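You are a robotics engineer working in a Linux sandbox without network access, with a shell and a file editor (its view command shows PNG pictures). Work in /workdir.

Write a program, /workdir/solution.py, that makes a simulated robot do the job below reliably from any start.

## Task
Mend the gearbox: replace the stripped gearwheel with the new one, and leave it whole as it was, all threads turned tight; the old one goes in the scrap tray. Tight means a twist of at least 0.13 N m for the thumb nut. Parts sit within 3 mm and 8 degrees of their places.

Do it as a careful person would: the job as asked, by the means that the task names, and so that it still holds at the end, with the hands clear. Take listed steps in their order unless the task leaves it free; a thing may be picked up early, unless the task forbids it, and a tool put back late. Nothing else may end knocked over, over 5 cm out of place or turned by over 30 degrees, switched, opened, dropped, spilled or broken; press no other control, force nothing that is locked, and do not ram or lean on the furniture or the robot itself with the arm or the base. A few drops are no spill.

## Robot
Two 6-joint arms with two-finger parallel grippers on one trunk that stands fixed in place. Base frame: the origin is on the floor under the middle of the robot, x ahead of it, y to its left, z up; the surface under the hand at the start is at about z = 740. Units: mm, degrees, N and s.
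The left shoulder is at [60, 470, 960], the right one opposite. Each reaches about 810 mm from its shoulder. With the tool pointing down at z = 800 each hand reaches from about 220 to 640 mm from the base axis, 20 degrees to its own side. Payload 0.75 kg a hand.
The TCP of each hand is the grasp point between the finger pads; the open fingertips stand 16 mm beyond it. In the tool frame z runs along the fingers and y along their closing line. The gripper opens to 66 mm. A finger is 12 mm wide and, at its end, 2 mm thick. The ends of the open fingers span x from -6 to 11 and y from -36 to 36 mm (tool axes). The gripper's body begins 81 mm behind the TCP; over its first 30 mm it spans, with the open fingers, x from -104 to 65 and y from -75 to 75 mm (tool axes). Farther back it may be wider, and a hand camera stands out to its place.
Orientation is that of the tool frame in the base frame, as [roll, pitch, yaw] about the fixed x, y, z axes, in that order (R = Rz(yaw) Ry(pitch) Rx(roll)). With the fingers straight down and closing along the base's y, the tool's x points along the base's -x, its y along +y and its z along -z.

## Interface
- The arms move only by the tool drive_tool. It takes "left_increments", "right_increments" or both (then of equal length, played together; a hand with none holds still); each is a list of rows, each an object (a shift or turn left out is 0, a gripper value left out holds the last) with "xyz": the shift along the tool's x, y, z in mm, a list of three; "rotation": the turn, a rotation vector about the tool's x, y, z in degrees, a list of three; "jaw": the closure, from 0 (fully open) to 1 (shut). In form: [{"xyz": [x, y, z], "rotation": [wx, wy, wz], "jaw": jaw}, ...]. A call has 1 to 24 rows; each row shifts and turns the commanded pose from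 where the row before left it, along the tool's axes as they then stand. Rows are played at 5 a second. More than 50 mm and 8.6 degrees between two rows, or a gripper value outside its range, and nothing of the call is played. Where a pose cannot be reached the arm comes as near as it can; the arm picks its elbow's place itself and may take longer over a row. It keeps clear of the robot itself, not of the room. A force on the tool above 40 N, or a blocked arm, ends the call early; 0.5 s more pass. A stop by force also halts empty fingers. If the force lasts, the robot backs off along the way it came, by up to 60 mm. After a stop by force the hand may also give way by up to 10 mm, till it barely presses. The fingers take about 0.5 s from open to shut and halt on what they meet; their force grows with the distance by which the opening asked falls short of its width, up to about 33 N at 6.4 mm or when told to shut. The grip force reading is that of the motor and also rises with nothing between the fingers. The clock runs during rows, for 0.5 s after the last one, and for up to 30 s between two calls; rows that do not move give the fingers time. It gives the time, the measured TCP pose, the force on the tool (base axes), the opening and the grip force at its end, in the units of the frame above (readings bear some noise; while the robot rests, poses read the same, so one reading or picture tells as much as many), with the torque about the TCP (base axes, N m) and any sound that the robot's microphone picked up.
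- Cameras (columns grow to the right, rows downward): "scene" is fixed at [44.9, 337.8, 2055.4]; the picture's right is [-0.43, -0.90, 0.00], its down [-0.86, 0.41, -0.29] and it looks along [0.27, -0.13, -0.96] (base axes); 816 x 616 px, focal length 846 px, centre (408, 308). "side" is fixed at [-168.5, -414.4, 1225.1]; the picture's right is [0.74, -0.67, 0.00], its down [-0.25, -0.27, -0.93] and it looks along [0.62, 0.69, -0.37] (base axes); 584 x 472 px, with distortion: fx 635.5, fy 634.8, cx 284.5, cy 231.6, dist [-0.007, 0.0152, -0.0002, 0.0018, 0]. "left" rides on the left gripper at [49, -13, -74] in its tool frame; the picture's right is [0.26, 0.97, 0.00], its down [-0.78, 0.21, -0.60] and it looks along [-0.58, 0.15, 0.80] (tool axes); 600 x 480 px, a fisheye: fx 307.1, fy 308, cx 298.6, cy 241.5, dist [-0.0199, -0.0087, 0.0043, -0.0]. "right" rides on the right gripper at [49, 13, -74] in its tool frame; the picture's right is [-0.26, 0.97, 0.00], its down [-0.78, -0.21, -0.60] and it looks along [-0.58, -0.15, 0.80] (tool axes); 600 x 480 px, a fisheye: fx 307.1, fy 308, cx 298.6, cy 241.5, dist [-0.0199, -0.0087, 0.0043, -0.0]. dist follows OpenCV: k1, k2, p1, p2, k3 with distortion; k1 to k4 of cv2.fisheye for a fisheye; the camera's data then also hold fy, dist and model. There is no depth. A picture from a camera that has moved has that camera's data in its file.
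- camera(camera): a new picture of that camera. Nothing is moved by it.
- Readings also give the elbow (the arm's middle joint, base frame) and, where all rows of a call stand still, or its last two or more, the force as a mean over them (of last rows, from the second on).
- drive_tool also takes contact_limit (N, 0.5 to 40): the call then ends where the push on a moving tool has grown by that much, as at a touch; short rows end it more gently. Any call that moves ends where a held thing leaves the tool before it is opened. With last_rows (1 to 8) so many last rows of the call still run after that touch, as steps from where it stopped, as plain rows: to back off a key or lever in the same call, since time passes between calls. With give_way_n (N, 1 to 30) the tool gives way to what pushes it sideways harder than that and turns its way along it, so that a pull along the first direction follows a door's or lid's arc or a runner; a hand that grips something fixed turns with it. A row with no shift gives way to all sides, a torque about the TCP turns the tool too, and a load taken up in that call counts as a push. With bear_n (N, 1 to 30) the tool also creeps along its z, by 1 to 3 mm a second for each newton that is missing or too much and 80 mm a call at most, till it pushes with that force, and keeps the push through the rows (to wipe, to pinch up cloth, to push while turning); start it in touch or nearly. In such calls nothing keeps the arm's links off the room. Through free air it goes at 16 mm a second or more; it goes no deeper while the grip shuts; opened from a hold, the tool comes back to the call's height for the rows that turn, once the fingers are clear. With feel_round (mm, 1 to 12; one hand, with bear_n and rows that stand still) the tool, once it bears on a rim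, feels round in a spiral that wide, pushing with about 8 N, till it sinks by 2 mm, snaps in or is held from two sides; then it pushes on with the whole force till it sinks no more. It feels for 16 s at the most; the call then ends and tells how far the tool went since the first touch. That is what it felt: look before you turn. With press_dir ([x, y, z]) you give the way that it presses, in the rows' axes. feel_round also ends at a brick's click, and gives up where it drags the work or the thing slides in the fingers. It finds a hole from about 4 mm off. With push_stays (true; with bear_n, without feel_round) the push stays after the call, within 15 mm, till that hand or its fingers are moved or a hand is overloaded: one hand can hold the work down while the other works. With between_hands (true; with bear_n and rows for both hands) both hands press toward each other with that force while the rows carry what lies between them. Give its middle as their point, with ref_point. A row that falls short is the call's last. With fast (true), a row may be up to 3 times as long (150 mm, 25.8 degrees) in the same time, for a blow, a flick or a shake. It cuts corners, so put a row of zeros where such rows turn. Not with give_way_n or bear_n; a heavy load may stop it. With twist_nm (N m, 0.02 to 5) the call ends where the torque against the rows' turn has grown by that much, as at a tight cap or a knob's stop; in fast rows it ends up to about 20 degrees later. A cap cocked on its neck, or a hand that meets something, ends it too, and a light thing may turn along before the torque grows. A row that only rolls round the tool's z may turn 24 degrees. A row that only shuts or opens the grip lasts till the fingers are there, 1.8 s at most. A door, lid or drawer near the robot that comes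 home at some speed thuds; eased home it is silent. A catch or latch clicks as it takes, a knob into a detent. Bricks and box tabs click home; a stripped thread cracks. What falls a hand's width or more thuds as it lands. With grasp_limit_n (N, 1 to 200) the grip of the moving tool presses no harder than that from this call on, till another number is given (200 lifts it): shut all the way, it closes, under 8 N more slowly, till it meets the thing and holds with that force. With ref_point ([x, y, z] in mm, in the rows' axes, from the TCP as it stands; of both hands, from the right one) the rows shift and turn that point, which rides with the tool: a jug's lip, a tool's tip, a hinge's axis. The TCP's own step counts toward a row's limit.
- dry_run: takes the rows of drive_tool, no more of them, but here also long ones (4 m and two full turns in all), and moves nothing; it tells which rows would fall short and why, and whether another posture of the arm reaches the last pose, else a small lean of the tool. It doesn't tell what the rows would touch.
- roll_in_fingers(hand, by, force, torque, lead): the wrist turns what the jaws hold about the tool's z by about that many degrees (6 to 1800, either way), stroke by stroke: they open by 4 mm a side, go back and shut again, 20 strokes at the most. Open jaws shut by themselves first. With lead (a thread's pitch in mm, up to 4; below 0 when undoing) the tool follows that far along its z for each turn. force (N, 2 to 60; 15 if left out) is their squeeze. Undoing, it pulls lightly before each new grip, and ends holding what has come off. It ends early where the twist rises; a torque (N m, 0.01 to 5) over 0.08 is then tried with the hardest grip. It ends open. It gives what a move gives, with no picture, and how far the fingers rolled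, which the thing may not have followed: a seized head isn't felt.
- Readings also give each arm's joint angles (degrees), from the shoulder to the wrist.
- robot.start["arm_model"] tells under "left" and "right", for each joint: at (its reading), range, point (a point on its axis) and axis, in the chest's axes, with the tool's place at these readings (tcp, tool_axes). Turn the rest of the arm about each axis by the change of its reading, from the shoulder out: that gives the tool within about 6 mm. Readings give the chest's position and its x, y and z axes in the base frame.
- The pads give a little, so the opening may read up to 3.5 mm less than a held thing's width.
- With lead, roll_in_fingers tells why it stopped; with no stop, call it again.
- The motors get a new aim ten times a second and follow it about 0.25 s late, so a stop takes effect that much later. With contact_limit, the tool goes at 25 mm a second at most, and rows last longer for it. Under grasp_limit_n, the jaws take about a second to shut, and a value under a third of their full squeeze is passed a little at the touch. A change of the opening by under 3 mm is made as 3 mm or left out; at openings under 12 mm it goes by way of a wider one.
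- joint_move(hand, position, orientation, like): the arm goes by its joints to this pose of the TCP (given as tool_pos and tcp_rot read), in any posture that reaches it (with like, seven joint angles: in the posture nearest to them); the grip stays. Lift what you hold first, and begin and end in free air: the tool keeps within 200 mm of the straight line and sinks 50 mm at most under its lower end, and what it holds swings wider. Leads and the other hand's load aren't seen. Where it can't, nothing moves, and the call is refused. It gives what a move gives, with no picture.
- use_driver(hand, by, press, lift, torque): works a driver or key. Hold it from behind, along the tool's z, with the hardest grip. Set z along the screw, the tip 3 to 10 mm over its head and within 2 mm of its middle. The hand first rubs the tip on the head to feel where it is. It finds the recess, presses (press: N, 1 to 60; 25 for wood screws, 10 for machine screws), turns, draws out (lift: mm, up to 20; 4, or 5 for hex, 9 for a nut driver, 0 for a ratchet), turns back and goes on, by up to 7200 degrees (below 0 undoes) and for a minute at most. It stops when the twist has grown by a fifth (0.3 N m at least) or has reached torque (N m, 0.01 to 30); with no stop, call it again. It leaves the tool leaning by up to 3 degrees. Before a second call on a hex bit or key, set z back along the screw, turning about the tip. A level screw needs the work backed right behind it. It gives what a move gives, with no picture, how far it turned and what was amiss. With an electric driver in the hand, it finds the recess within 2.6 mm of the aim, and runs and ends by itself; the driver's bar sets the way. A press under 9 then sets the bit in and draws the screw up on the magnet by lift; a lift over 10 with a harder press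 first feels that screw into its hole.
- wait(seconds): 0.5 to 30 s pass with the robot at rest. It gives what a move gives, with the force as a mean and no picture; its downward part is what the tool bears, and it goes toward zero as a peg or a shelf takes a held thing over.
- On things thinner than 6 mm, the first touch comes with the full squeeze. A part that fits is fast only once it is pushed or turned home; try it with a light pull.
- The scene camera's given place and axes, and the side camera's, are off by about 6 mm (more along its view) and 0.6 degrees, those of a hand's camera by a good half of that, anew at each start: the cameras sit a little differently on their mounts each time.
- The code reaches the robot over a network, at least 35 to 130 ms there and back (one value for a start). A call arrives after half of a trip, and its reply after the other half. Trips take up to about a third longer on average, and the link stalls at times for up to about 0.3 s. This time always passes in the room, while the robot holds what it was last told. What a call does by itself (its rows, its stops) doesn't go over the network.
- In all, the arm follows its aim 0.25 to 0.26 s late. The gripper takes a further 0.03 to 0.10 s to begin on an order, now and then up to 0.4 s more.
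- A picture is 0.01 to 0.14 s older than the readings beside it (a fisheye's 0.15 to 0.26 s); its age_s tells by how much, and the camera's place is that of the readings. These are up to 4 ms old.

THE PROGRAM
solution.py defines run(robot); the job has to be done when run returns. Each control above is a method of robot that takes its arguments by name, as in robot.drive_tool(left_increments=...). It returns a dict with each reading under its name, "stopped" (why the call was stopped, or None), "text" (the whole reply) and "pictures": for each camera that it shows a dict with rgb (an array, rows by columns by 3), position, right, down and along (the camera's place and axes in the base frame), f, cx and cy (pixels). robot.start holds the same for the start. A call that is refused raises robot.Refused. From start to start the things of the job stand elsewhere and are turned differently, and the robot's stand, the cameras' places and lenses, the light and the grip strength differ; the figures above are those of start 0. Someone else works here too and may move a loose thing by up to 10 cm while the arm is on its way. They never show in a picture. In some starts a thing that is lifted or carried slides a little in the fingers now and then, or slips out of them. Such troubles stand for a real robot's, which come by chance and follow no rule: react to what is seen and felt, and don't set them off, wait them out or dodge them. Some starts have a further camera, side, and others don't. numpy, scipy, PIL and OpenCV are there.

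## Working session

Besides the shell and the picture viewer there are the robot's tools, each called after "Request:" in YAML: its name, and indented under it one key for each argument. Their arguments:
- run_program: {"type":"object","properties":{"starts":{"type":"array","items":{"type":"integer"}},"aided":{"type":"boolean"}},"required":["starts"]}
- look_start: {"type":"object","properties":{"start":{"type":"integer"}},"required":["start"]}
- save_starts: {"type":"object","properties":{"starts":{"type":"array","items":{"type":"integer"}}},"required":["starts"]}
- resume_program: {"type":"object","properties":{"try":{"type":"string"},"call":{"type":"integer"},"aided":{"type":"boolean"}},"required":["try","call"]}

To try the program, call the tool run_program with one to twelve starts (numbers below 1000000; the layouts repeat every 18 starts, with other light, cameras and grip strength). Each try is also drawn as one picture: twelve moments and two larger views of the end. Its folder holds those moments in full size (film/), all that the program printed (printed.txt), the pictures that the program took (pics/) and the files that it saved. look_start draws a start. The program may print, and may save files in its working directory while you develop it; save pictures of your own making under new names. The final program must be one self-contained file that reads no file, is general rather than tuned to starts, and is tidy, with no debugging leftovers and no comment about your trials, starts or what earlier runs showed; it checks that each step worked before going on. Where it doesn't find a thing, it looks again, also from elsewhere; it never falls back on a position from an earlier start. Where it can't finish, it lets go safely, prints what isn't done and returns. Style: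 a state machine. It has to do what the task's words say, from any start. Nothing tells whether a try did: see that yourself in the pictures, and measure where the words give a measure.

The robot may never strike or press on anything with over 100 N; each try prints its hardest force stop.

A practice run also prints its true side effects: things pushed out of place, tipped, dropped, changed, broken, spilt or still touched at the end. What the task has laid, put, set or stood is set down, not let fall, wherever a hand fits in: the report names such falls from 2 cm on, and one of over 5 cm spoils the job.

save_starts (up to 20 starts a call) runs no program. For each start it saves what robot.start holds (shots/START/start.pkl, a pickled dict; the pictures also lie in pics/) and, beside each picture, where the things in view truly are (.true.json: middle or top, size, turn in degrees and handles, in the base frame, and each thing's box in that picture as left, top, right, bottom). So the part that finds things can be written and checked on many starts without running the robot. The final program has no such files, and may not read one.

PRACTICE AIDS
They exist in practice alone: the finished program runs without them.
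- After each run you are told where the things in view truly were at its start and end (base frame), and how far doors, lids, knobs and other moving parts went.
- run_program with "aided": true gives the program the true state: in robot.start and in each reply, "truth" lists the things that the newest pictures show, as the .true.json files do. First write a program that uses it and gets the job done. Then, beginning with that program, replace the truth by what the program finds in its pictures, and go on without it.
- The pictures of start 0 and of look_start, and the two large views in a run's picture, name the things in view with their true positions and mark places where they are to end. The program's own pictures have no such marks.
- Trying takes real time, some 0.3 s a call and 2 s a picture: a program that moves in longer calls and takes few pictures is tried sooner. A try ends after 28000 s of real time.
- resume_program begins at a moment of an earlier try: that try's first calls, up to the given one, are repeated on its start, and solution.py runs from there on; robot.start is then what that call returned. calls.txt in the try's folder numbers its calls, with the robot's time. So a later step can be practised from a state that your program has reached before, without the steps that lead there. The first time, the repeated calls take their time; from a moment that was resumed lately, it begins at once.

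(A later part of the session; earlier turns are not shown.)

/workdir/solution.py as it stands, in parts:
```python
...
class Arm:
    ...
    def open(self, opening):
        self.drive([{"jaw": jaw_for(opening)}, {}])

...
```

```bash
cd /workdir; cmp solution.py dev/cand_067.py && echo same; wc -l solution.py; python -c "import ast;ast.parse(open('solution.py').read());print('ok')"; ls; ls dev
```

```text
same
2113 solution.py
ok
dev
pics
runs
shots
solution.py
start0
P.pkl
__pycache__
build.py
cal.py
cal2.py
cand_046.py
cand_048.py
cand_052.py
cand_054.py
cand_060.py
cand_067.py
ck_bar.pkl
ck_gear.pkl
ck_gearon.pkl
ck_n0.pkl
ck_n1.pkl
ck_new.pkl
ck_nuton.pkl
ck_pin.pkl
ck_u6.pkl
ck_u9.pkl
dev.py
devlog.py
ed.py
fing.pkl
good_033.py
k0.py
mont.py
old
p1_geom.py
p2_vision.py
p3_arm.py
p4_parts.py
p5_find.py
p6_hand.py
p7_job.py
p8_states.py
pick.py
stub.py
summ.py
t1.py
t10.py
t11.py
t12.py
t13.py
t14.py
t15.py
t16.py
t17.py
t18.py
t19.py
t2.py
t20.py
t21.py
t22.py
t23.py
t24.py
t25.py
t26.py
t27.py
t28.py
t29.py
t3.py
t30.py
t31.py
t32.py
t33.py
t34.py
t35.py
t36.py
t37.py
t38.py
t39.py
t4.py
t40.py
t41.py
t42.py
t43.py
t44.py
t45.py
t46.py
t5.py
t6.py
t7.py
t8.py
t9.py
v0.py
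v1.py
view.py
x0.py
```

Request:
run_program:
  starts: [187,188,189,190,191,192,193,194,195,196,197,198]

```text
start 187: the program ran to its end; ended at 917 s after 563 calls; force stops 0; side effects: none; picture: runs/067_start187/film.png
truly, at the start (base frame, mm): gearbox bed middle [347.0, 99.0, 799.0], turned -55.0 degrees; idler gear middle [337.0, 112.0, 809.0], turned -55.0 degrees; gearwheel middle [501.0, 230.0, 757.0], turned -21.0 degrees; bearing bar middle [347.0, 99.0, 831.0], turned -55.0 degrees; thumb nut middle [311.0, 149.0, 843.0], turned -55.0 degrees; thumb nut middle [383.0, 48.0, 843.0], turned -55.0 degrees; stripped gearwheel middle [357.0, 85.0, 817.0], turned -55.0 degrees; scrap top [341.0, -84.0, 753.0], turned 92.0 degrees; scrap tray middle [341.0, -84.0, 760.0], turned 92.0 degrees; gearbox work board middle [352.0, 70.0, 744.0], turned -101.0 degrees; tape measure middle [650.0, 554.0, 773.0], turned -115.0 degrees; gearbox leaflet middle [696.0, 15.0, 873.0], turned -96.0 degrees; enamel mug middle [750.0, 464.0, 780.0], turned -40.0 degrees
truly, at the end (base frame, mm): gearbox bed middle [342.0, 105.0, 799.0], turned -58.0 degrees; idler gear middle [333.0, 119.0, 809.0], turned -59.0 degrees; gearwheel middle [350.0, 90.0, 817.0], turned 27.0 degrees; bearing bar middle [342.0, 105.0, 831.0], turned -59.0 degrees; thumb nut middle [309.0, 158.0, 843.0], turned 100.0 degrees; thumb nut middle [374.0, 52.0, 843.0], turned 99.0 degrees; stripped gearwheel middle [333.0, -71.0, 761.0], turned -66.0 degrees; scrap top [341.0, -84.0, 753.0], turned 92.0 degrees; blue club t-shirt middle [464.0, -465.0, 775.0], its own corners (two of the hem, then the upper outer ends) [[488.0, -525.0, 741.0], [441.0, -474.0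, 741.0], [475.0, -359.0, 741.0], [503.0, -440.0, 741.0]], the middle of its top edge [486.0, -449.0, 817.0], 17% lying open; tape measure middle [650.0, 554.0, 773.0], turned -115.0 degrees
While screwing the thumb nuts tight: the left thumb nut is not where it was.
The gearbox is mended, its nuts tightened to 0.24 and 0.24 N m; the stripped gearwheel is in the scrap tray.

start 188: the program ran to its end; ended at 1104 s after 692 calls; force stops 0; side effects: none; picture: runs/067_start188/film.png
truly, at the start (base frame, mm): gearbox bed middle [427.0, 67.0, 799.0], turned -89.0 degrees; idler gear middle [427.0, 84.0, 809.0], turned -89.0 degrees; gearwheel middle [412.0, 219.0, 757.0], turned -49.0 degrees; bearing bar middle [427.0, 67.0, 831.0], turned -89.0 degrees; thumb nut middle [426.0, 129.0, 843.0], turned -89.0 degrees; thumb nut middle [429.0, 5.0, 843.0], turned -89.0 degrees; stripped gearwheel middle [428.0, 50.0, 817.0], turned -89.0 degrees; scrap top [472.0, -93.0, 753.0], turned 166.0 degrees; scrap tray middle [472.0, -93.0, 760.0], turned 166.0 degrees; gearbox work board middle [430.0, 40.0, 744.0], turned -92.0 degrees; gearbox leaflet middle [722.0, 84.0, 873.0], turned -83.0 degrees
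truly, at the end (base frame, mm): gearbox bed middle [427.0, 75.0, 799.0], turned -89.0 degrees; idler gear middle [427.0, 91.0, 809.0], turned -89.0 degrees; gearwheel middle [428.0, 57.0, 817.0], turned -43.0 degrees; bearing bar middle [428.0, 75.0, 831.0], turned -89.0 degrees; thumb nut middle [426.0, 137.0, 843.0], turned 88.0 degrees; thumb nut middle [429.0, 13.0, 843.0], turned 126.0 degrees; stripped gearwheel middle [475.0, -95.0, 761.0], turned -156.0 degrees; scrap top [472.0, -93.0, 753.0], turned 166.0 degrees; blue club t-shirt middle [514.0, -415.0, 775.0], its own corners (two of the hem, then the upper outer ends) [[538.0, -475.0, 741.0], [491.0, -424.0, 741.0], [525.0, -309.0, 741.0], [553.0, -390.0, 741.0]], the middle of its top edge [536.0, -399.0, 817.0], 17% lying open
The gearbox is mended, its nuts tightened to 0.26 and 0.25 N m; the stripped gearwheel is in the scrap tray.

start 189: the program ran to its end; ended at 1098 s after 677 calls; force stops 0; side effects: none; picture: runs/067_start189/film.png
truly, at the start (base frame, mm): gearbox bed middle [402.0, 69.0, 799.0], turned -81.0 degrees; idler gear middle [400.0, 86.0, 809.0], turned -81.0 degrees; gearwheel middle [550.0, 230.0, 757.0], turned 35.0 degrees; bearing bar middle [402.0, 69.0, 831.0], turned -81.0 degrees; thumb nut middle [393.0, 130.0, 843.0], turned -81.0 degrees; thumb nut middle [411.0, 8.0, 843.0], turned -81.0 degrees; stripped gearwheel middle [405.0, 52.0, 817.0], turned -81.0 degrees; scrap top [457.0, -85.0, 753.0], turned -96.0 degrees; scrap tray middle [457.0, -85.0, 760.0], turned -96.0 degrees; gearbox work board middle [434.0, 86.0, 744.0], turned -96.0 degrees; gearbox leaflet middle [724.0, 116.0, 873.0], turned -82.0 degrees
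truly, at the end (base frame, mm): gearbox bed middle [400.0, 71.0, 799.0], turned -82.0 degrees; idler gear middle [398.0, 88.0, 809.0], turned -82.0 degrees; gearwheel middle [403.0, 54.0, 817.0], turned 69.0 degrees; bearing bar middle [400.0, 71.0, 831.0], turned -81.0 degrees; thumb nut middle [391.0, 133.0, 843.0], turned 155.0 degrees; thumb nut middle [410.0, 10.0, 843.0], turned -130.0 degrees; stripped gearwheel middle [457.0, -85.0, 761.0], turned -114.0 degrees; scrap top [457.0, -85.0, 753.0], turned -96.0 degrees; blue club t-shirt middle [514.0, -415.0, 775.0], its own corners (two of the hem, then the upper outer ends) [[538.0, -475.0, 741.0], [491.0, -424.0, 741.0], [525.0, -309.0, 741.0], [553.0, -390.0, 741.0]], the middle of its top edge [536.0, -399.0, 817.0], 17% lying open
The gearbox is mended, its nuts tightened to 0.23 and 0.21 N m; the stripped gearwheel is in the scrap tray.

start 190: the program ran to its end; ended at 1155 s after 748 calls; force stops 0; side effects: none; picture: runs/067_start190/film.png
truly, at the start (base frame, mm): gearbox bed middle [412.0, 80.0, 799.0], turned -68.0 degrees; idler gear middle [406.0, 96.0, 809.0], turned -68.0 degrees; gearwheel middle [543.0, 60.0, 757.0], turned -173.0 degrees; bearing bar middle [412.0, 80.0, 831.0], turned -68.0 degrees; thumb nut middle [389.0, 138.0, 843.0], turned -68.0 degrees; thumb nut middle [435.0, 23.0, 843.0], turned -68.0 degrees; stripped gearwheel middle [419.0, 65.0, 817.0], turned -68.0 degrees; scrap top [448.0, -94.0, 753.0], turned 33.0 degrees; scrap tray middle [448.0, -94.0, 760.0], turned 33.0 degrees; gearbox work board middle [431.0, 47.0, 744.0], turned -95.0 degrees; blue club t-shirt middle [514.0, -415.0, 775.0], its own corners (two of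 the hem, then the upper outer ends) [[538.0, -475.0, 741.0], [491.0, -424.0, 741.0], [525.0, -309.0, 741.0], [553.0, -390.0, 741.0]], the middle of its top edge [536.0, -399.0, 817.0], 17% lying open; gearbox leaflet middle [765.0, 44.0, 873.0], turned -86.0 degrees
truly, at the end (base frame, mm): gearbox bed middle [409.0, 83.0, 799.0], turned -69.0 degrees; idler gear middle [403.0, 99.0, 809.0], turned -69.0 degrees; gearwheel middle [416.0, 67.0, 817.0], turned -172.0 degrees; bearing bar middle [409.0, 83.0, 831.0], turned -69.0 degrees; thumb nut middle [387.0, 141.0, 843.0], turned 175.0 degrees; thumb nut middle [432.0, 25.0, 843.0], turned -126.0 degrees; stripped gearwheel middle [450.0, -97.0, 761.0], turned -119.0 degrees; scrap top [450.0, -95.0, 753.0], turned 33.0 degrees; blue club t-shirt middle [514.0, -415.0, 775.0], its own corners (two of the hem, then the upper outer ends) [[538.0, -475.0, 741.0], [491.0, -424.0, 741.0], [525.0, -309.0, 741.0], [553.0, -390.0, 741.0]], the middle of its top edge [536.0, -399.0, 817.0], 17% lying open
While putting the stripped gearwheel in the scrap tray: the right arm was stopped: stopped in row 8 (right hand): the held thing left the tool; the commanded pose is now the measured one.
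While fitting the new gearwheel: the gearbox is not where it was.
While fitting the new gearwheel: the new gearwheel sits askew in the fingers.
The gearbox is mended, its nuts tightened to 0.24 and 0.23 N m; the stripped gearwheel is in the scrap tray.

start 191: the program ran to its end; ended at 934 s after 586 calls; force stops 0; side effects: none; picture: runs/067_start191/film.png
truly, at the start (base frame, mm): gearbox bed middle [406.0, 74.0, 799.0], turned -104.0 degrees; idler gear middle [411.0, 91.0, 809.0], turned -104.0 degrees; gearwheel middle [510.0, 122.0, 757.0], turned -79.0 degrees; bearing bar middle [406.0, 74.0, 831.0], turned -104.0 degrees; thumb nut middle [422.0, 134.0, 843.0], turned -104.0 degrees; thumb nut middle [391.0, 14.0, 843.0], turned -104.0 degrees; stripped gearwheel middle [402.0, 58.0, 817.0], turned -104.0 degrees; scrap top [459.0, -110.0, 753.0], turned -93.0 degrees; scrap tray middle [459.0, -110.0, 760.0], turned -93.0 degrees; gearbox work board middle [428.0, 59.0, 744.0], turned -93.0 degrees; blue club t-shirt middle [514.0, -415.0, 775.0], its own corners (two of the hem, then the upper outer ends) [[539.0, -474.0, 741.0], [491.0, -424.0, 741.0], [525.0, -309.0, 741.0], [553.0, -390.0, 741.0]], the middle of its top edge [536.0, -399.0, 817.0], 17% lying open
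truly, at the end (base frame, mm): gearbox bed middle [405.0, 76.0, 799.0], turned -104.0 degrees; idler gear middle [409.0, 92.0, 809.0], turned -104.0 degrees; gearwheel middle [401.0, 59.0, 817.0], turned -78.0 degrees; bearing bar middle [405.0, 76.0, 831.0], turned -104.0 degrees; thumb nut middle [420.0, 136.0, 843.0], turned 112.0 degrees; thumb nut middle [390.0, 16.0, 843.0], turned -156.0 degrees; stripped gearwheel middle [461.0, -109.0, 761.0], turned -121.0 degrees; scrap top [460.0, -111.0, 753.0], turned -93.0 degrees; blue club t-shirt middle [514.0, -415.0, 775.0], its own corners (two of the hem, then the upper outer ends) [[539.0, -474.0, 741.0], [491.0, -424.0, 741.0], [525.0, -309.0, 741.0], [553.0, -390.0, 741.0]], the middle of its top edge [536.0, -399.0, 817.0], 17% lying open
The gearbox is mended, its nuts tightened to 0.24 and 0.23 N m; the stripped gearwheel is in the scrap tray.

start 192: the program ran to its end; ended at 914 s after 589 calls; force stops 0; side effects: none; picture: runs/067_start192/film.png
truly, at the start (base frame, mm): gearbox bed middle [384.0, 77.0, 799.0], turned -83.0 degrees; idler gear middle [382.0, 94.0, 809.0], turned -83.0 degrees; gearwheel middle [411.0, 267.0, 757.0], turned 91.0 degrees; bearing bar middle [384.0, 77.0, 831.0], turned -83.0 degrees; thumb nut middle [377.0, 139.0, 843.0], turned -83.0 degrees; thumb nut middle [392.0, 15.0, 843.0], turned -83.0 degrees; stripped gearwheel middle [386.0, 60.0, 817.0], turned -83.0 degrees; scrap top [398.0, -131.0, 753.0], turned -100.0 degrees; scrap tray middle [398.0, -131.0, 760.0], turned -100.0 degrees; gearbox work board middle [389.0, 42.0, 744.0], turned -100.0 degrees; gearbox leaflet middle [671.0, 192.0, 873.0], turned -90.0 degrees
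truly, at the end (base frame, mm): gearbox bed middle [383.0, 78.0, 799.0], turned -83.0 degrees; idler gear middle [381.0, 95.0, 809.0], turned -83.0 degrees; gearwheel middle [385.0, 61.0, 817.0], turned 54.0 degrees; bearing bar middle [383.0, 78.0, 831.0], turned -83.0 degrees; thumb nut middle [376.0, 140.0, 843.0], turned -178.0 degrees; thumb nut middle [390.0, 17.0, 843.0], turned -135.0 degrees; stripped gearwheel middle [402.0, -130.0, 761.0], turned -114.0 degrees; scrap top [399.0, -132.0, 753.0], turned -100.0 degrees; blue club t-shirt middle [464.0, -415.0, 775.0], its own corners (two of the hem, then the upper outer ends) [[488.0, -475.0, 741.0], [441.0, -424.0, 741.0], [475.0, -309.0, 741.0], [503.0, -390.0, 741.0]], the middle of its top edge [486.0, -399.0, 817.0], 17% lying open; scrap tray middle [399.0, -132.0, 760.0], turned -100.0 degrees; tape measure middle [650.0, 604.0, 773.0], turned -115.0 degrees
The gearbox is mended, its nuts tightened to 0.24 and 0.25 N m; the stripped gearwheel is in the scrap tray.

start 193: the program ran to its end; ended at 1054 s after 628 calls; force stops 0; side effects: none; picture: runs/067_start193/film.png
truly, at the start (base frame, mm): gearbox bed middle [386.0, -7.0, 799.0], turned -121.0 degrees; idler gear middle [395.0, 7.0, 809.0], turned -121.0 degrees; gearwheel middle [422.0, 206.0, 757.0], turned 141.0 degrees; bearing bar middle [386.0, -7.0, 831.0], turned -121.0 degrees; thumb nut middle [418.0, 46.0, 843.0], turned -121.0 degrees; thumb nut middle [354.0, -61.0, 843.0], turned -121.0 degrees; stripped gearwheel middle [377.0, -22.0, 817.0], turned -121.0 degrees; scrap top [395.0, -168.0, 753.0], turned 6.0 degrees; scrap tray middle [395.0, -168.0, 760.0], turned 6.0 degrees; gearbox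 work board middle [421.0, -18.0, 744.0], turned -91.0 degrees
truly, at the end (base frame, mm): gearbox bed middle [382.0, -1.0, 799.0], turned -121.0 degrees; idler gear middle [391.0, 13.0, 809.0], turned -122.0 degrees; gearwheel middle [374.0, -16.0, 817.0], turned 21.0 degrees; bearing bar middle [383.0, -1.0, 831.0], turned -121.0 degrees; thumb nut middle [414.0, 52.0, 843.0], turned 64.0 degrees; thumb nut middle [350.0, -54.0, 843.0], turned 41.0 degrees; stripped gearwheel middle [392.0, -166.0, 761.0], turned -139.0 degrees; scrap top [396.0, -169.0, 753.0], turned 6.0 degrees; blue club t-shirt middle [464.0, -465.0, 775.0], its own corners (two of the hem, then the upper outer ends) [[489.0, -525.0, 741.0], [441.0, -474.0, 741.0], [475.0, -359.0, 741.0], [503.0, -440.0, 741.0]], the middle of its top edge [486.0, -449.0, 817.0], 17% lying open; scrap tray middle [396.0, -169.0, 760.0], turned 6.0 degrees
The gearbox is mended, its nuts tightened to 0.21 and 0.22 N m; the stripped gearwheel is in the scrap tray.

start 194: the program ran to its end; ended at 919 s after 545 calls; force stops 0; side effects: none; picture: runs/067_start194/film.png
truly, at the start (base frame, mm): gearbox bed middle [368.0, 118.0, 799.0], turned -82.0 degrees; idler gear middle [366.0, 135.0, 809.0], turned -82.0 degrees; gearwheel middle [478.0, 288.0, 757.0], turned 34.0 degrees; bearing bar middle [368.0, 118.0, 831.0], turned -82.0 degrees; thumb nut middle [360.0, 180.0, 843.0], turned -82.0 degrees; thumb nut middle [376.0, 57.0, 843.0], turned -82.0 degrees; stripped gearwheel middle [370.0, 102.0, 817.0], turned -82.0 degrees; scrap top [500.0, -20.0, 753.0], turned -113.0 degrees; gearbox work board middle [416.0, 57.0, 744.0], turned -88.0 degrees; scrap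 tray middle [500.0, -20.0, 760.0], turned -113.0 degrees
truly, at the end (base frame, mm): gearbox bed middle [358.0, 115.0, 799.0], turned -80.0 degrees; idler gear middle [355.0, 132.0, 809.0], turned -80.0 degrees; gearwheel middle [361.0, 98.0, 817.0], turned 138.0 degrees; bearing bar middle [358.0, 115.0, 831.0], turned -80.0 degrees; thumb nut middle [348.0, 176.0, 843.0], turned -15.0 degrees; thumb nut middle [368.0, 54.0, 843.0], turned 158.0 degrees; stripped gearwheel middle [492.0, -32.0, 761.0], turned -152.0 degrees; scrap top [499.0, -28.0, 753.0], turned -111.0 degrees; blue club t-shirt middle [564.0, -465.0, 775.0], its own corners (two of the hem, then the upper outer ends) [[589.0, -524.0, 741.0], [541.0, -474.0, 741.0], [575.0, -359.0, 741.0], [603.0, -440.0, 741.0]], the middle of its top edge [586.0, -449.0, 817.0], 17% lying open
The gearbox is mended, its nuts tightened to 0.22 and 0.21 N m; the stripped gearwheel is in the scrap tray.

start 195: the program ran to its end; ended at 1102 s after 683 calls; force stops 0; side effects: none; picture: runs/067_start195/film.png
truly, at the start (base frame, mm): gearbox bed middle [348.0, 40.0, 799.0], turned -87.0 degrees; idler gear middle [347.0, 57.0, 809.0], turned -87.0 degrees; gearwheel middle [456.0, 52.0, 757.0], turned -11.0 degrees; bearing bar middle [348.0, 40.0, 831.0], turned -87.0 degrees; thumb nut middle [345.0, 102.0, 843.0], turned -87.0 degrees; thumb nut middle [351.0, -22.0, 843.0], turned -87.0 degrees; stripped gearwheel middle [349.0, 23.0, 817.0], turned -87.0 degrees; scrap top [373.0, -165.0, 753.0], turned -99.0 degrees; gearbox work board middle [360.0, 7.0, 744.0], turned -99.0 degrees; scrap tray middle [373.0, -165.0, 760.0], turned -99.0 degrees; gearbox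 leaflet middle [666.0, 25.0, 873.0], turned -99.0 degrees; blue club t-shirt middle [464.0, -465.0, 775.0], its own corners (two of the hem, then the upper outer ends) [[488.0, -525.0, 741.0], [441.0, -474.0, 741.0], [475.0, -359.0, 741.0], [503.0, -440.0, 741.0]], the middle of its top edge [486.0, -449.0, 817.0], 17% lying open
truly, at the end (base frame, mm): gearbox bed middle [347.0, 43.0, 799.0], turned -87.0 degrees; idler gear middle [346.0, 60.0, 809.0], turned -87.0 degrees; gearwheel middle [347.0, 26.0, 817.0], turned 72.0 degrees; bearing bar middle [347.0, 43.0, 831.0], turned -87.0 degrees; thumb nut middle [344.0, 105.0, 843.0], turned 179.0 degrees; thumb nut middle [350.0, -19.0, 843.0], turned -138.0 degrees; stripped gearwheel middle [373.0, -168.0, 761.0], turned -93.0 degrees; scrap top [374.0, -166.0, 753.0], turned -99.0 degrees; blue club t-shirt middle [464.0, -465.0, 775.0], its own corners (two of the hem, then the upper outer ends) [[488.0, -525.0, 741.0], [441.0, -474.0, 741.0], [475.0, -359.0, 741.0], [503.0, -440.0, 741.0]], the middle of its top edge [486.0, -449.0, 817.0], 17% lying open; scrap tray middle [374.0, -166.0, 760.0], turned -99.0 degrees; tape measure middle [650.0, 554.0, 773.0], turned -115.0 degrees
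While drawing the gearbox within reach: the new gearwheel is not where it was.
The gearbox is mended, its nuts tightened to 0.22 and 0.24 N m; the stripped gearwheel is in the scrap tray.

start 196: the program ran to its end; ended at 896 s after 532 calls; force stops 0; side effects: none; picture: runs/067_start196/film.png
truly, at the start (base frame, mm): gearbox bed middle [355.0, 87.0, 799.0], turned -70.0 degrees; idler gear middle [349.0, 103.0, 809.0], turned -70.0 degrees; gearwheel middle [410.0, 245.0, 757.0], turned 40.0 degrees; bearing bar middle [355.0, 87.0, 831.0], turned -70.0 degrees; thumb nut middle [334.0, 146.0, 843.0], turned -70.0 degrees; thumb nut middle [376.0, 29.0, 843.0], turned -70.0 degrees; stripped gearwheel middle [361.0, 71.0, 817.0], turned -70.0 degrees; scrap top [349.0, -108.0, 753.0], turned -14.0 degrees; scrap tray middle [349.0, -108.0, 760.0], turned -14.0 degrees; gearbox work board middle [325.0, 53.0, 744.0], turned -87.0 degrees; gearbox leaflet middle [662.0, 47.0, 873.0], turned -85.0 degrees; blue club t-shirt middle [464.0, -415.0, 775.0], its own corners (two of the hem, then the upper outer ends) [[488.0, -475.0, 741.0], [441.0, -424.0, 741.0], [475.0, -309.0, 741.0], [503.0, -390.0, 741.0]], the middle of its top edge [486.0, -399.0, 817.0], 17% lying open
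truly, at the end (base frame, mm): gearbox bed middle [348.0, 97.0, 799.0], turned -78.0 degrees; idler gear middle [344.0, 113.0, 809.0], turned -78.0 degrees; gearwheel middle [351.0, 80.0, 817.0], turned 31.0 degrees; bearing bar middle [347.0, 97.0, 831.0], turned -78.0 degrees; thumb nut middle [334.0, 158.0, 843.0], turned -155.0 degrees; thumb nut middle [361.0, 36.0, 843.0], turned -73.0 degrees; stripped gearwheel middle [337.0, -93.0, 761.0], turned -50.0 degrees; scrap top [349.0, -108.0, 753.0], turned -14.0 degrees; blue club t-shirt middle [464.0, -415.0, 775.0], its own corners (two of the hem, then the upper outer ends) [[488.0, -475.0, 741.0], [441.0, -424.0, 741.0], [475.0, -309.0, 741.0], [503.0, -390.0, 741.0]], the middle of its top edge [486.0, -399.0, 817.0], 17% lying open; scrap tray middle [349.0, -108.0, 760.0], turned -14.0 degrees; tape measure middle [650.0, 604.0, 773.0], turned -115.0 degrees
While fitting the new gearwheel: the new gearwheel is not where it was.
The gearbox is mended, its nuts tightened to 0.23 and 0.23 N m; the stripped gearwheel is in the scrap tray.

start 197: the program ran to its end; ended at 873 s after 532 calls; force stops 0; side effects: none; picture: runs/067_start197/film.png
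truly, at the start (base frame, mm): gearbox bed middle [326.0, 200.0, 799.0], turned -86.0 degrees; idler gear middle [325.0, 217.0, 809.0], turned -86.0 degrees; gearwheel middle [436.0, 254.0, 757.0], turned -82.0 degrees; bearing bar middle [326.0, 200.0, 831.0], turned -86.0 degrees; thumb nut middle [322.0, 262.0, 843.0], turned -86.0 degrees; thumb nut middle [330.0, 138.0, 843.0], turned -86.0 degrees; stripped gearwheel middle [327.0, 183.0, 817.0], turned -86.0 degrees; scrap top [457.0, -46.0, 753.0], turned -12.0 degrees; gearbox work board middle [395.0, 67.0, 744.0], turned -88.0 degrees; scrap tray middle [457.0, -46.0, 760.0], turned -12.0 degrees; gearbox leaflet middle [684.0, 144.0, 873.0], turned -101.0 degrees
truly, at the end (base frame, mm): gearbox bed middle [321.0, 204.0, 799.0], turned -90.0 degrees; idler gear middle [321.0, 221.0, 809.0], turned -90.0 degrees; gearwheel middle [321.0, 187.0, 817.0], turned -71.0 degrees; bearing bar middle [321.0, 204.0, 831.0], turned -90.0 degrees; thumb nut middle [321.0, 266.0, 843.0], turned 19.0 degrees; thumb nut middle [321.0, 142.0, 843.0], turned 132.0 degrees; stripped gearwheel middle [452.0, -40.0, 761.0], turned -63.0 degrees; scrap top [457.0, -46.0, 753.0], turned -12.0 degrees; blue club t-shirt middle [464.0, -465.0, 775.0], its own corners (two of the hem, then the upper outer ends) [[488.0, -525.0, 741.0], [441.0, -474.0, 741.0], [475.0, -359.0, 741.0], [503.0, -440.0, 741.0]], the middle of its top edge [486.0, -449.0, 817.0], 17% lying open; tape measure middle [650.0, 554.0, 773.0], turned -115.0 degrees
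While screwing the thumb nuts tight: the left thumb nut is not where it was.
The gearbox is mended, its nuts tightened to 0.24 and 0.24 N m; the stripped gearwheel is in the scrap tray.

start 198: the program ran to its end; ended at 954 s after 599 calls; force stops 0; side effects: none; picture: runs/067_start198/film.png
truly, at the start (base frame, mm): gearbox bed middle [357.0, 122.0, 799.0], turned -65.0 degrees; idler gear middle [350.0, 137.0, 809.0], turned -65.0 degrees; gearwheel middle [414.0, 327.0, 757.0], turned 135.0 degrees; bearing bar middle [357.0, 122.0, 831.0], turned -65.0 degrees; thumb nut middle [330.0, 178.0, 843.0], turned -65.0 degrees; thumb nut middle [383.0, 66.0, 843.0], turned -65.0 degrees; stripped gearwheel middle [364.0, 106.0, 817.0], turned -65.0 degrees; scrap top [445.0, -42.0, 753.0], turned 149.0 degrees; scrap tray middle [445.0, -42.0, 760.0], turned 149.0 degrees; gearbox work board middle [388.0, 107.0, 744.0], turned -81.0 degrees; gearbox leaflet middle [704.0, 207.0, 873.0], turned -97.0 degrees
truly, at the end (base frame, mm): gearbox bed middle [352.0, 130.0, 799.0], turned -71.0 degrees; idler gear middle [347.0, 146.0, 809.0], turned -71.0 degrees; gearwheel middle [357.0, 114.0, 817.0], turned 160.0 degrees; bearing bar middle [352.0, 130.0, 831.0], turned -71.0 degrees; thumb nut middle [332.0, 189.0, 843.0], turned -74.0 degrees; thumb nut middle [372.0, 71.0, 843.0], turned -44.0 degrees; stripped gearwheel middle [436.0, -31.0, 761.0], turned -68.0 degrees; scrap top [445.0, -42.0, 753.0], turned 149.0 degrees; blue club t-shirt middle [514.0, -415.0, 775.0], its own corners (two of the hem, then the upper outer ends) [[538.0, -475.0, 741.0], [491.0, -424.0, 741.0], [525.0, -309.0, 741.0], [553.0, -390.0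, 741.0]], the middle of its top edge [536.0, -399.0, 817.0], 17% lying open; gearbox work board middle [388.0, 107.0, 744.0], turned -81.0 degrees
The gearbox is mended, its nuts tightened to 0.21 and 0.21 N m; the stripped gearwheel is in the scrap tray.
```

View /workdir/runs/067_start190/film.png

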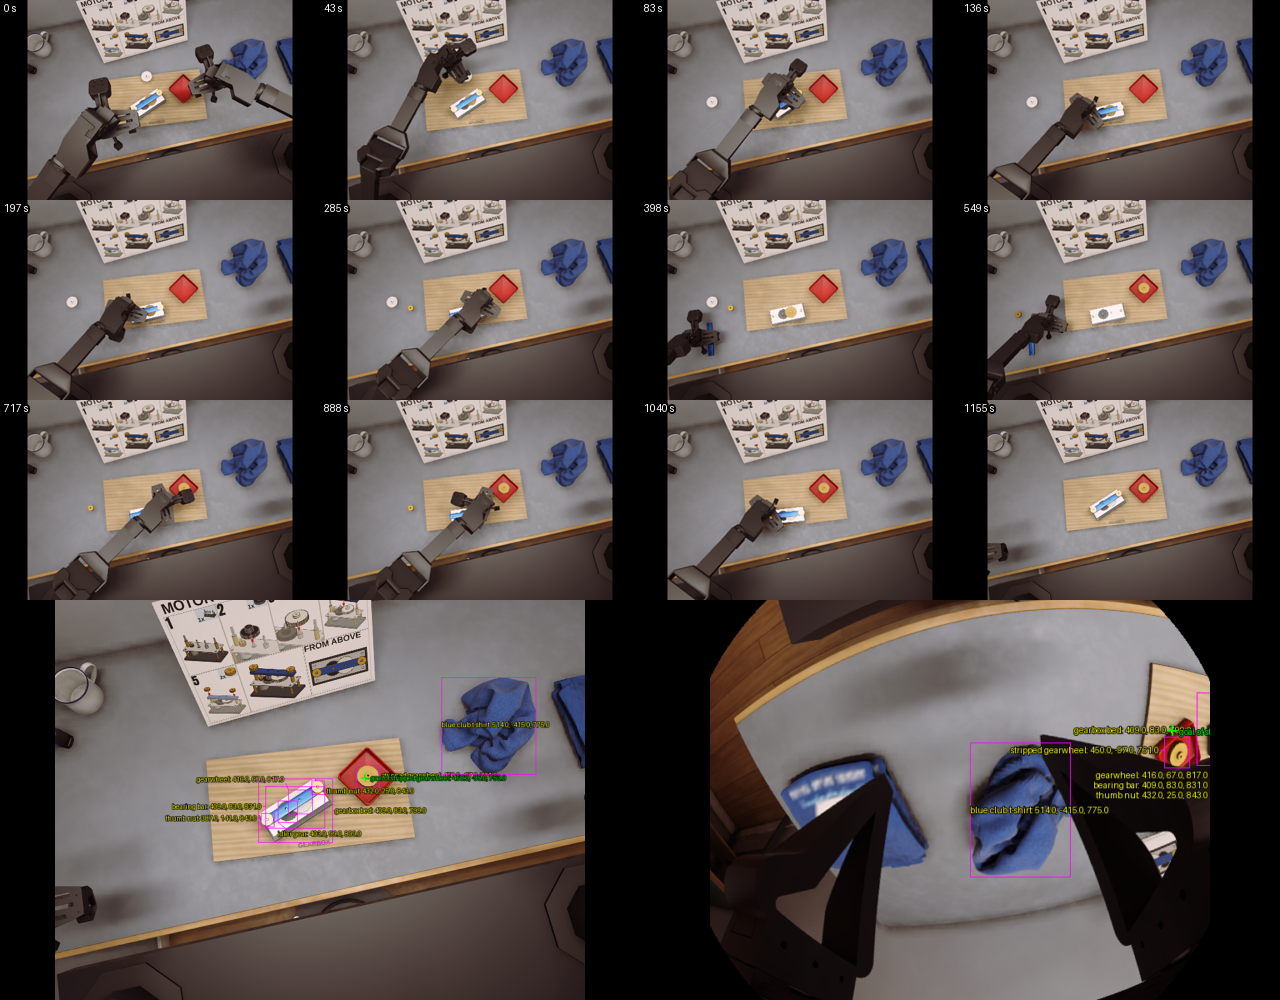

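```bash
cd /workdir; cat runs/067_start190/printed.txt; grep -n "left the tool" runs/067_start190/calls.txt | cut -c1-300; ls runs/067_start190 | head; sed -n 1,3p runs/067_start190/calls.txt | cut -c1-300
```

```text
While putting the stripped gearwheel in the scrap tray: the right arm was stopped: stopped in row 8 (right hand): the held thing left the tool; the commanded pose is now the measured one.
While fitting the new gearwheel: the gearbox is not where it was.
While fitting the new gearwheel: the new gearwheel sits askew in the fingers.
The gearbox is mended, its nuts tightened to 0.24 and 0.23 N m; the stripped gearwheel is in the scrap tray.
calls.txt
film
film.png
pics
printed.txt
solution.py
1 0.9 s joint_move
2 4.5 s drive_tool
3 5.7 s drive_tool
```

```bash
cd /workdir; awk '$2>395 && $2<640' runs/067_start190/calls.txt | awk '{printf "%s:%s:%s ", $1,$2,$4} END{print ""}' | fold -w 200; ls runs/067_start190/pics | grep png | tr '\n' ' ' | fold -w 200; cat dev/mont.py
```

```text
225:396.1:drive_tool 226:396.1:camera 227:398.4:drive_tool 228:399.8:drive_tool 229:402.3:drive_tool 230:403.1:drive_tool 231:404.6:drive_tool 232:406.7:drive_tool 233:408.9:drive_tool 234:411.0:drive
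_tool 235:416.0:drive_tool 236:416.1:camera 237:418.6:drive_tool 238:418.7:camera 239:421.2:drive_tool 240:421.2:camera 241:423.6:drive_tool 242:423.6:camera 243:426.6:drive_tool 244:426.7:camera 245:
428.7:drive_tool 246:428.8:camera 247:431.2:drive_tool 248:432.7:drive_tool 249:434.5:drive_tool 250:437.1:drive_tool 251:437.9:joint_move 252:438.6:drive_tool 253:439.8:drive_tool 254:440.5:drive_too
l 255:441.7:drive_tool 256:444.2:drive_tool 257:446.2:drive_tool 258:446.2:camera 259:448.2:drive_tool 260:448.2:camera 261:451.0:drive_tool 262:451.0:camera 263:453.1:drive_tool 264:453.1:camera 265:
455.2:drive_tool 266:456.8:drive_tool 267:460.0:drive_tool 268:460.0:camera 269:461.9:drive_tool 270:463.2:drive_tool 271:466.0:drive_tool 272:466.0:camera 273:469.1:drive_tool 274:469.1:camera 275:47
1.3:drive_tool 276:472.9:drive_tool 277:475.5:drive_tool 278:476.2:drive_tool 279:477.2:drive_tool 280:479.1:drive_tool 281:481.5:drive_tool 282:481.6:camera 283:487.0:drive_tool 284:490.0:drive_tool 
285:490.0:camera 286:492.4:drive_tool 287:492.4:camera 288:494.4:drive_tool 289:494.4:camera 290:496.6:drive_tool 291:498.2:drive_tool 292:500.1:drive_tool 293:500.2:camera 294:501.8:drive_tool 295:50
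1.8:camera 296:504.2:drive_tool 297:508.2:drive_tool 298:508.3:camera 299:510.6:drive_tool 300:510.6:camera 301:513.6:drive_tool 302:514.4:drive_tool 303:515.3:drive_tool 304:517.7:drive_tool 305:517.
8:camera 306:518.2:camera 307:520.8:drive_tool 308:520.9:camera 309:523.0:drive_tool 310:523.0:camera 311:526.0:drive_tool 312:526.8:drive_tool 313:527.7:drive_tool 314:530.1:drive_tool 315:530.1:came
ra 316:530.7:camera 317:534.0:drive_tool 318:534.0:camera 319:536.6:drive_tool 320:538.8:drive_tool 321:538.9:camera 322:541.0:drive_tool 323:542.8:drive_tool 324:544.3:drive_tool 325:546.9:drive_tool
 326:547.6:drive_tool 327:548.6:drive_tool 328:550.8:drive_tool 329:552.9:drive_tool 330:553.0:camera 331:555.9:drive_tool 332:556.0:camera 333:557.9:drive_tool 334:558.0:camera 335:560.1:drive_tool 3
36:561.6:drive_tool 337:563.6:drive_tool 338:563.6:camera 339:565.5:drive_tool 340:565.5:camera 341:568.0:drive_tool 342:571.2:drive_tool 343:571.3:camera 344:573.3:drive_tool 345:573.4:camera 346:575
.2:drive_tool 347:576.7:drive_tool 348:578.3:drive_tool 349:579.9:drive_tool 350:581.4:drive_tool 351:583.0:drive_tool 352:584.5:drive_tool 353:586.1:drive_tool 354:587.6:drive_tool 355:589.7:drive_to
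ol 356:589.8:camera 357:591.8:drive_tool 358:593.1:drive_tool 359:593.2:camera 360:594.8:drive_tool 361:596.1:drive_tool 362:597.7:drive_tool 363:599.3:drive_tool 364:601.4:drive_tool 365:601.5:camera
 366:604.6:drive_tool 367:604.7:camera 368:605.6:drive_tool 369:606.7:drive_tool 370:608.8:drive_tool 371:608.9:camera 372:611.1:drive_tool 373:615.1:drive_tool 374:615.2:camera 375:617.8:drive_tool 3
76:617.9:camera 377:619.9:drive_tool 378:619.9:camera 379:622.0:drive_tool 380:623.2:drive_tool 381:625.2:drive_tool 382:625.2:camera 383:626.7:drive_tool 384:626.8:camera 385:629.1:drive_tool 386:633
.1:drive_tool 387:633.3:camera 388:635.1:drive_tool 389:635.2:camera 390:637.5:drive_tool 391:639.0:drive_tool 
000_left.png 000_right.png 000_scene.png 000_side.png 006_left.png 009_left.png 015_right.png 018_right.png 019_scene.png 021_left.png 024_left.png 026_left.png 028_left.png 031_left.png 033_left.png 
037_left.png 039_left.png 045_left.png 051_left.png 054_left.png 066_left.png 068_left.png 070_left.png 084_left.png 087_left.png 092_left.png 094_left.png 102_left.png 109_left.png 119_left.png 127_l
eft.png 137_left.png 145_left.png 153_left.png 157_left.png 161_left.png 163_left.png 166_left.png 175_left.png 180_left.png 182_left.png 189_left.png 196_left.png 203_left.png 211_left.png 219_left.p
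ng 227_left.png 231_left.png 234_left.png 238_left.png 247_left.png 250_left.png 252_left.png 256_left.png 259_left.png 262_left.png 273_right.png 275_right.png 278_right.png 280_right.png 282_right.p
ng 284_right.png 297_right.png 299_right.png 301_right.png 303_right.png 307_right.png 311_right.png 314_right.png 322_right.png 325_left.png 327_left.png 330_left.png 334_left.png 336_left.png 339_le
ft.png 341_left.png 346_left.png 347_left.png 350_left.png 352_left.png 357_left.png 358_left.png 360_left.png 363_left.png 373_left.png 375_left.png 377_left.png 381_left.png 383_left.png 386_left.pn
g 388_left.png 400_left.png 403_left.png 409_left.png 411_left.png 416_left.png 419_left.png 421_left.png 423_left.png 427_left.png 429_left.png 432_left.png 434_left.png 443_left.png 445_left.png 449
_left.png 452_left.png 454_left.png 456_left.png 460_left.png 462_left.png 466_left.png 468_left.png 477_left.png 480_left.png 485_left.png 488_left.png 493_left.png 497_left.png 501_left.png 504_left
.png 509_left.png 511_left.png 515_left.png 517_left.png 521_left.png 523_left.png 530_left.png 537_left.png 543_left.png 551_left.png 561_left.png 570_left.png 605_left.png 630_left.png 643_left.png 
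645_left.png 647_left.png 655_left.png 657_left.png 660_left.png 662_left.png 668_left.png 671_left.png 679_left.png 682_left.png 686_left.png 688_left.png 692_left.png 695_left.png 699_left.png 701_l
eft.png 709_left.png 716_left.png 724_left.png 730_left.png 737_left.png 744_left.png 767_left.png 782_left.png 784_left.png 786_left.png 788_left.png 790_left.png 792_left.png 803_left.png import sys,glob,os
from PIL import Image,ImageDraw
d=glob.glob('/workdir/runs/%s*'%sys.argv[1])[0];a,b=int(sys.argv[2]),int(sys.argv[3]);w=int(sys.argv[4]) if len(sys.argv)>4 else 300
fs=[f for f in sorted(glob.glob(d+'/pics/*.png')) if a<=int(os.path.basename(f)[:3])<=b]
n=1500//w;h=w*4//5;W=Image.new('RGB',(n*w,h*((len(fs)+n-1)//n)))
for i,f in enumerate(fs):
    im=Image.open(f).resize((w,h));ImageDraw.Draw(im).text((3,3),os.path.basename(f)[:-4],fill=(255,255,0));W.paste(im,(i%n*w,i//n*h))
W.save('/tmp/a.png');print(len(fs))
```

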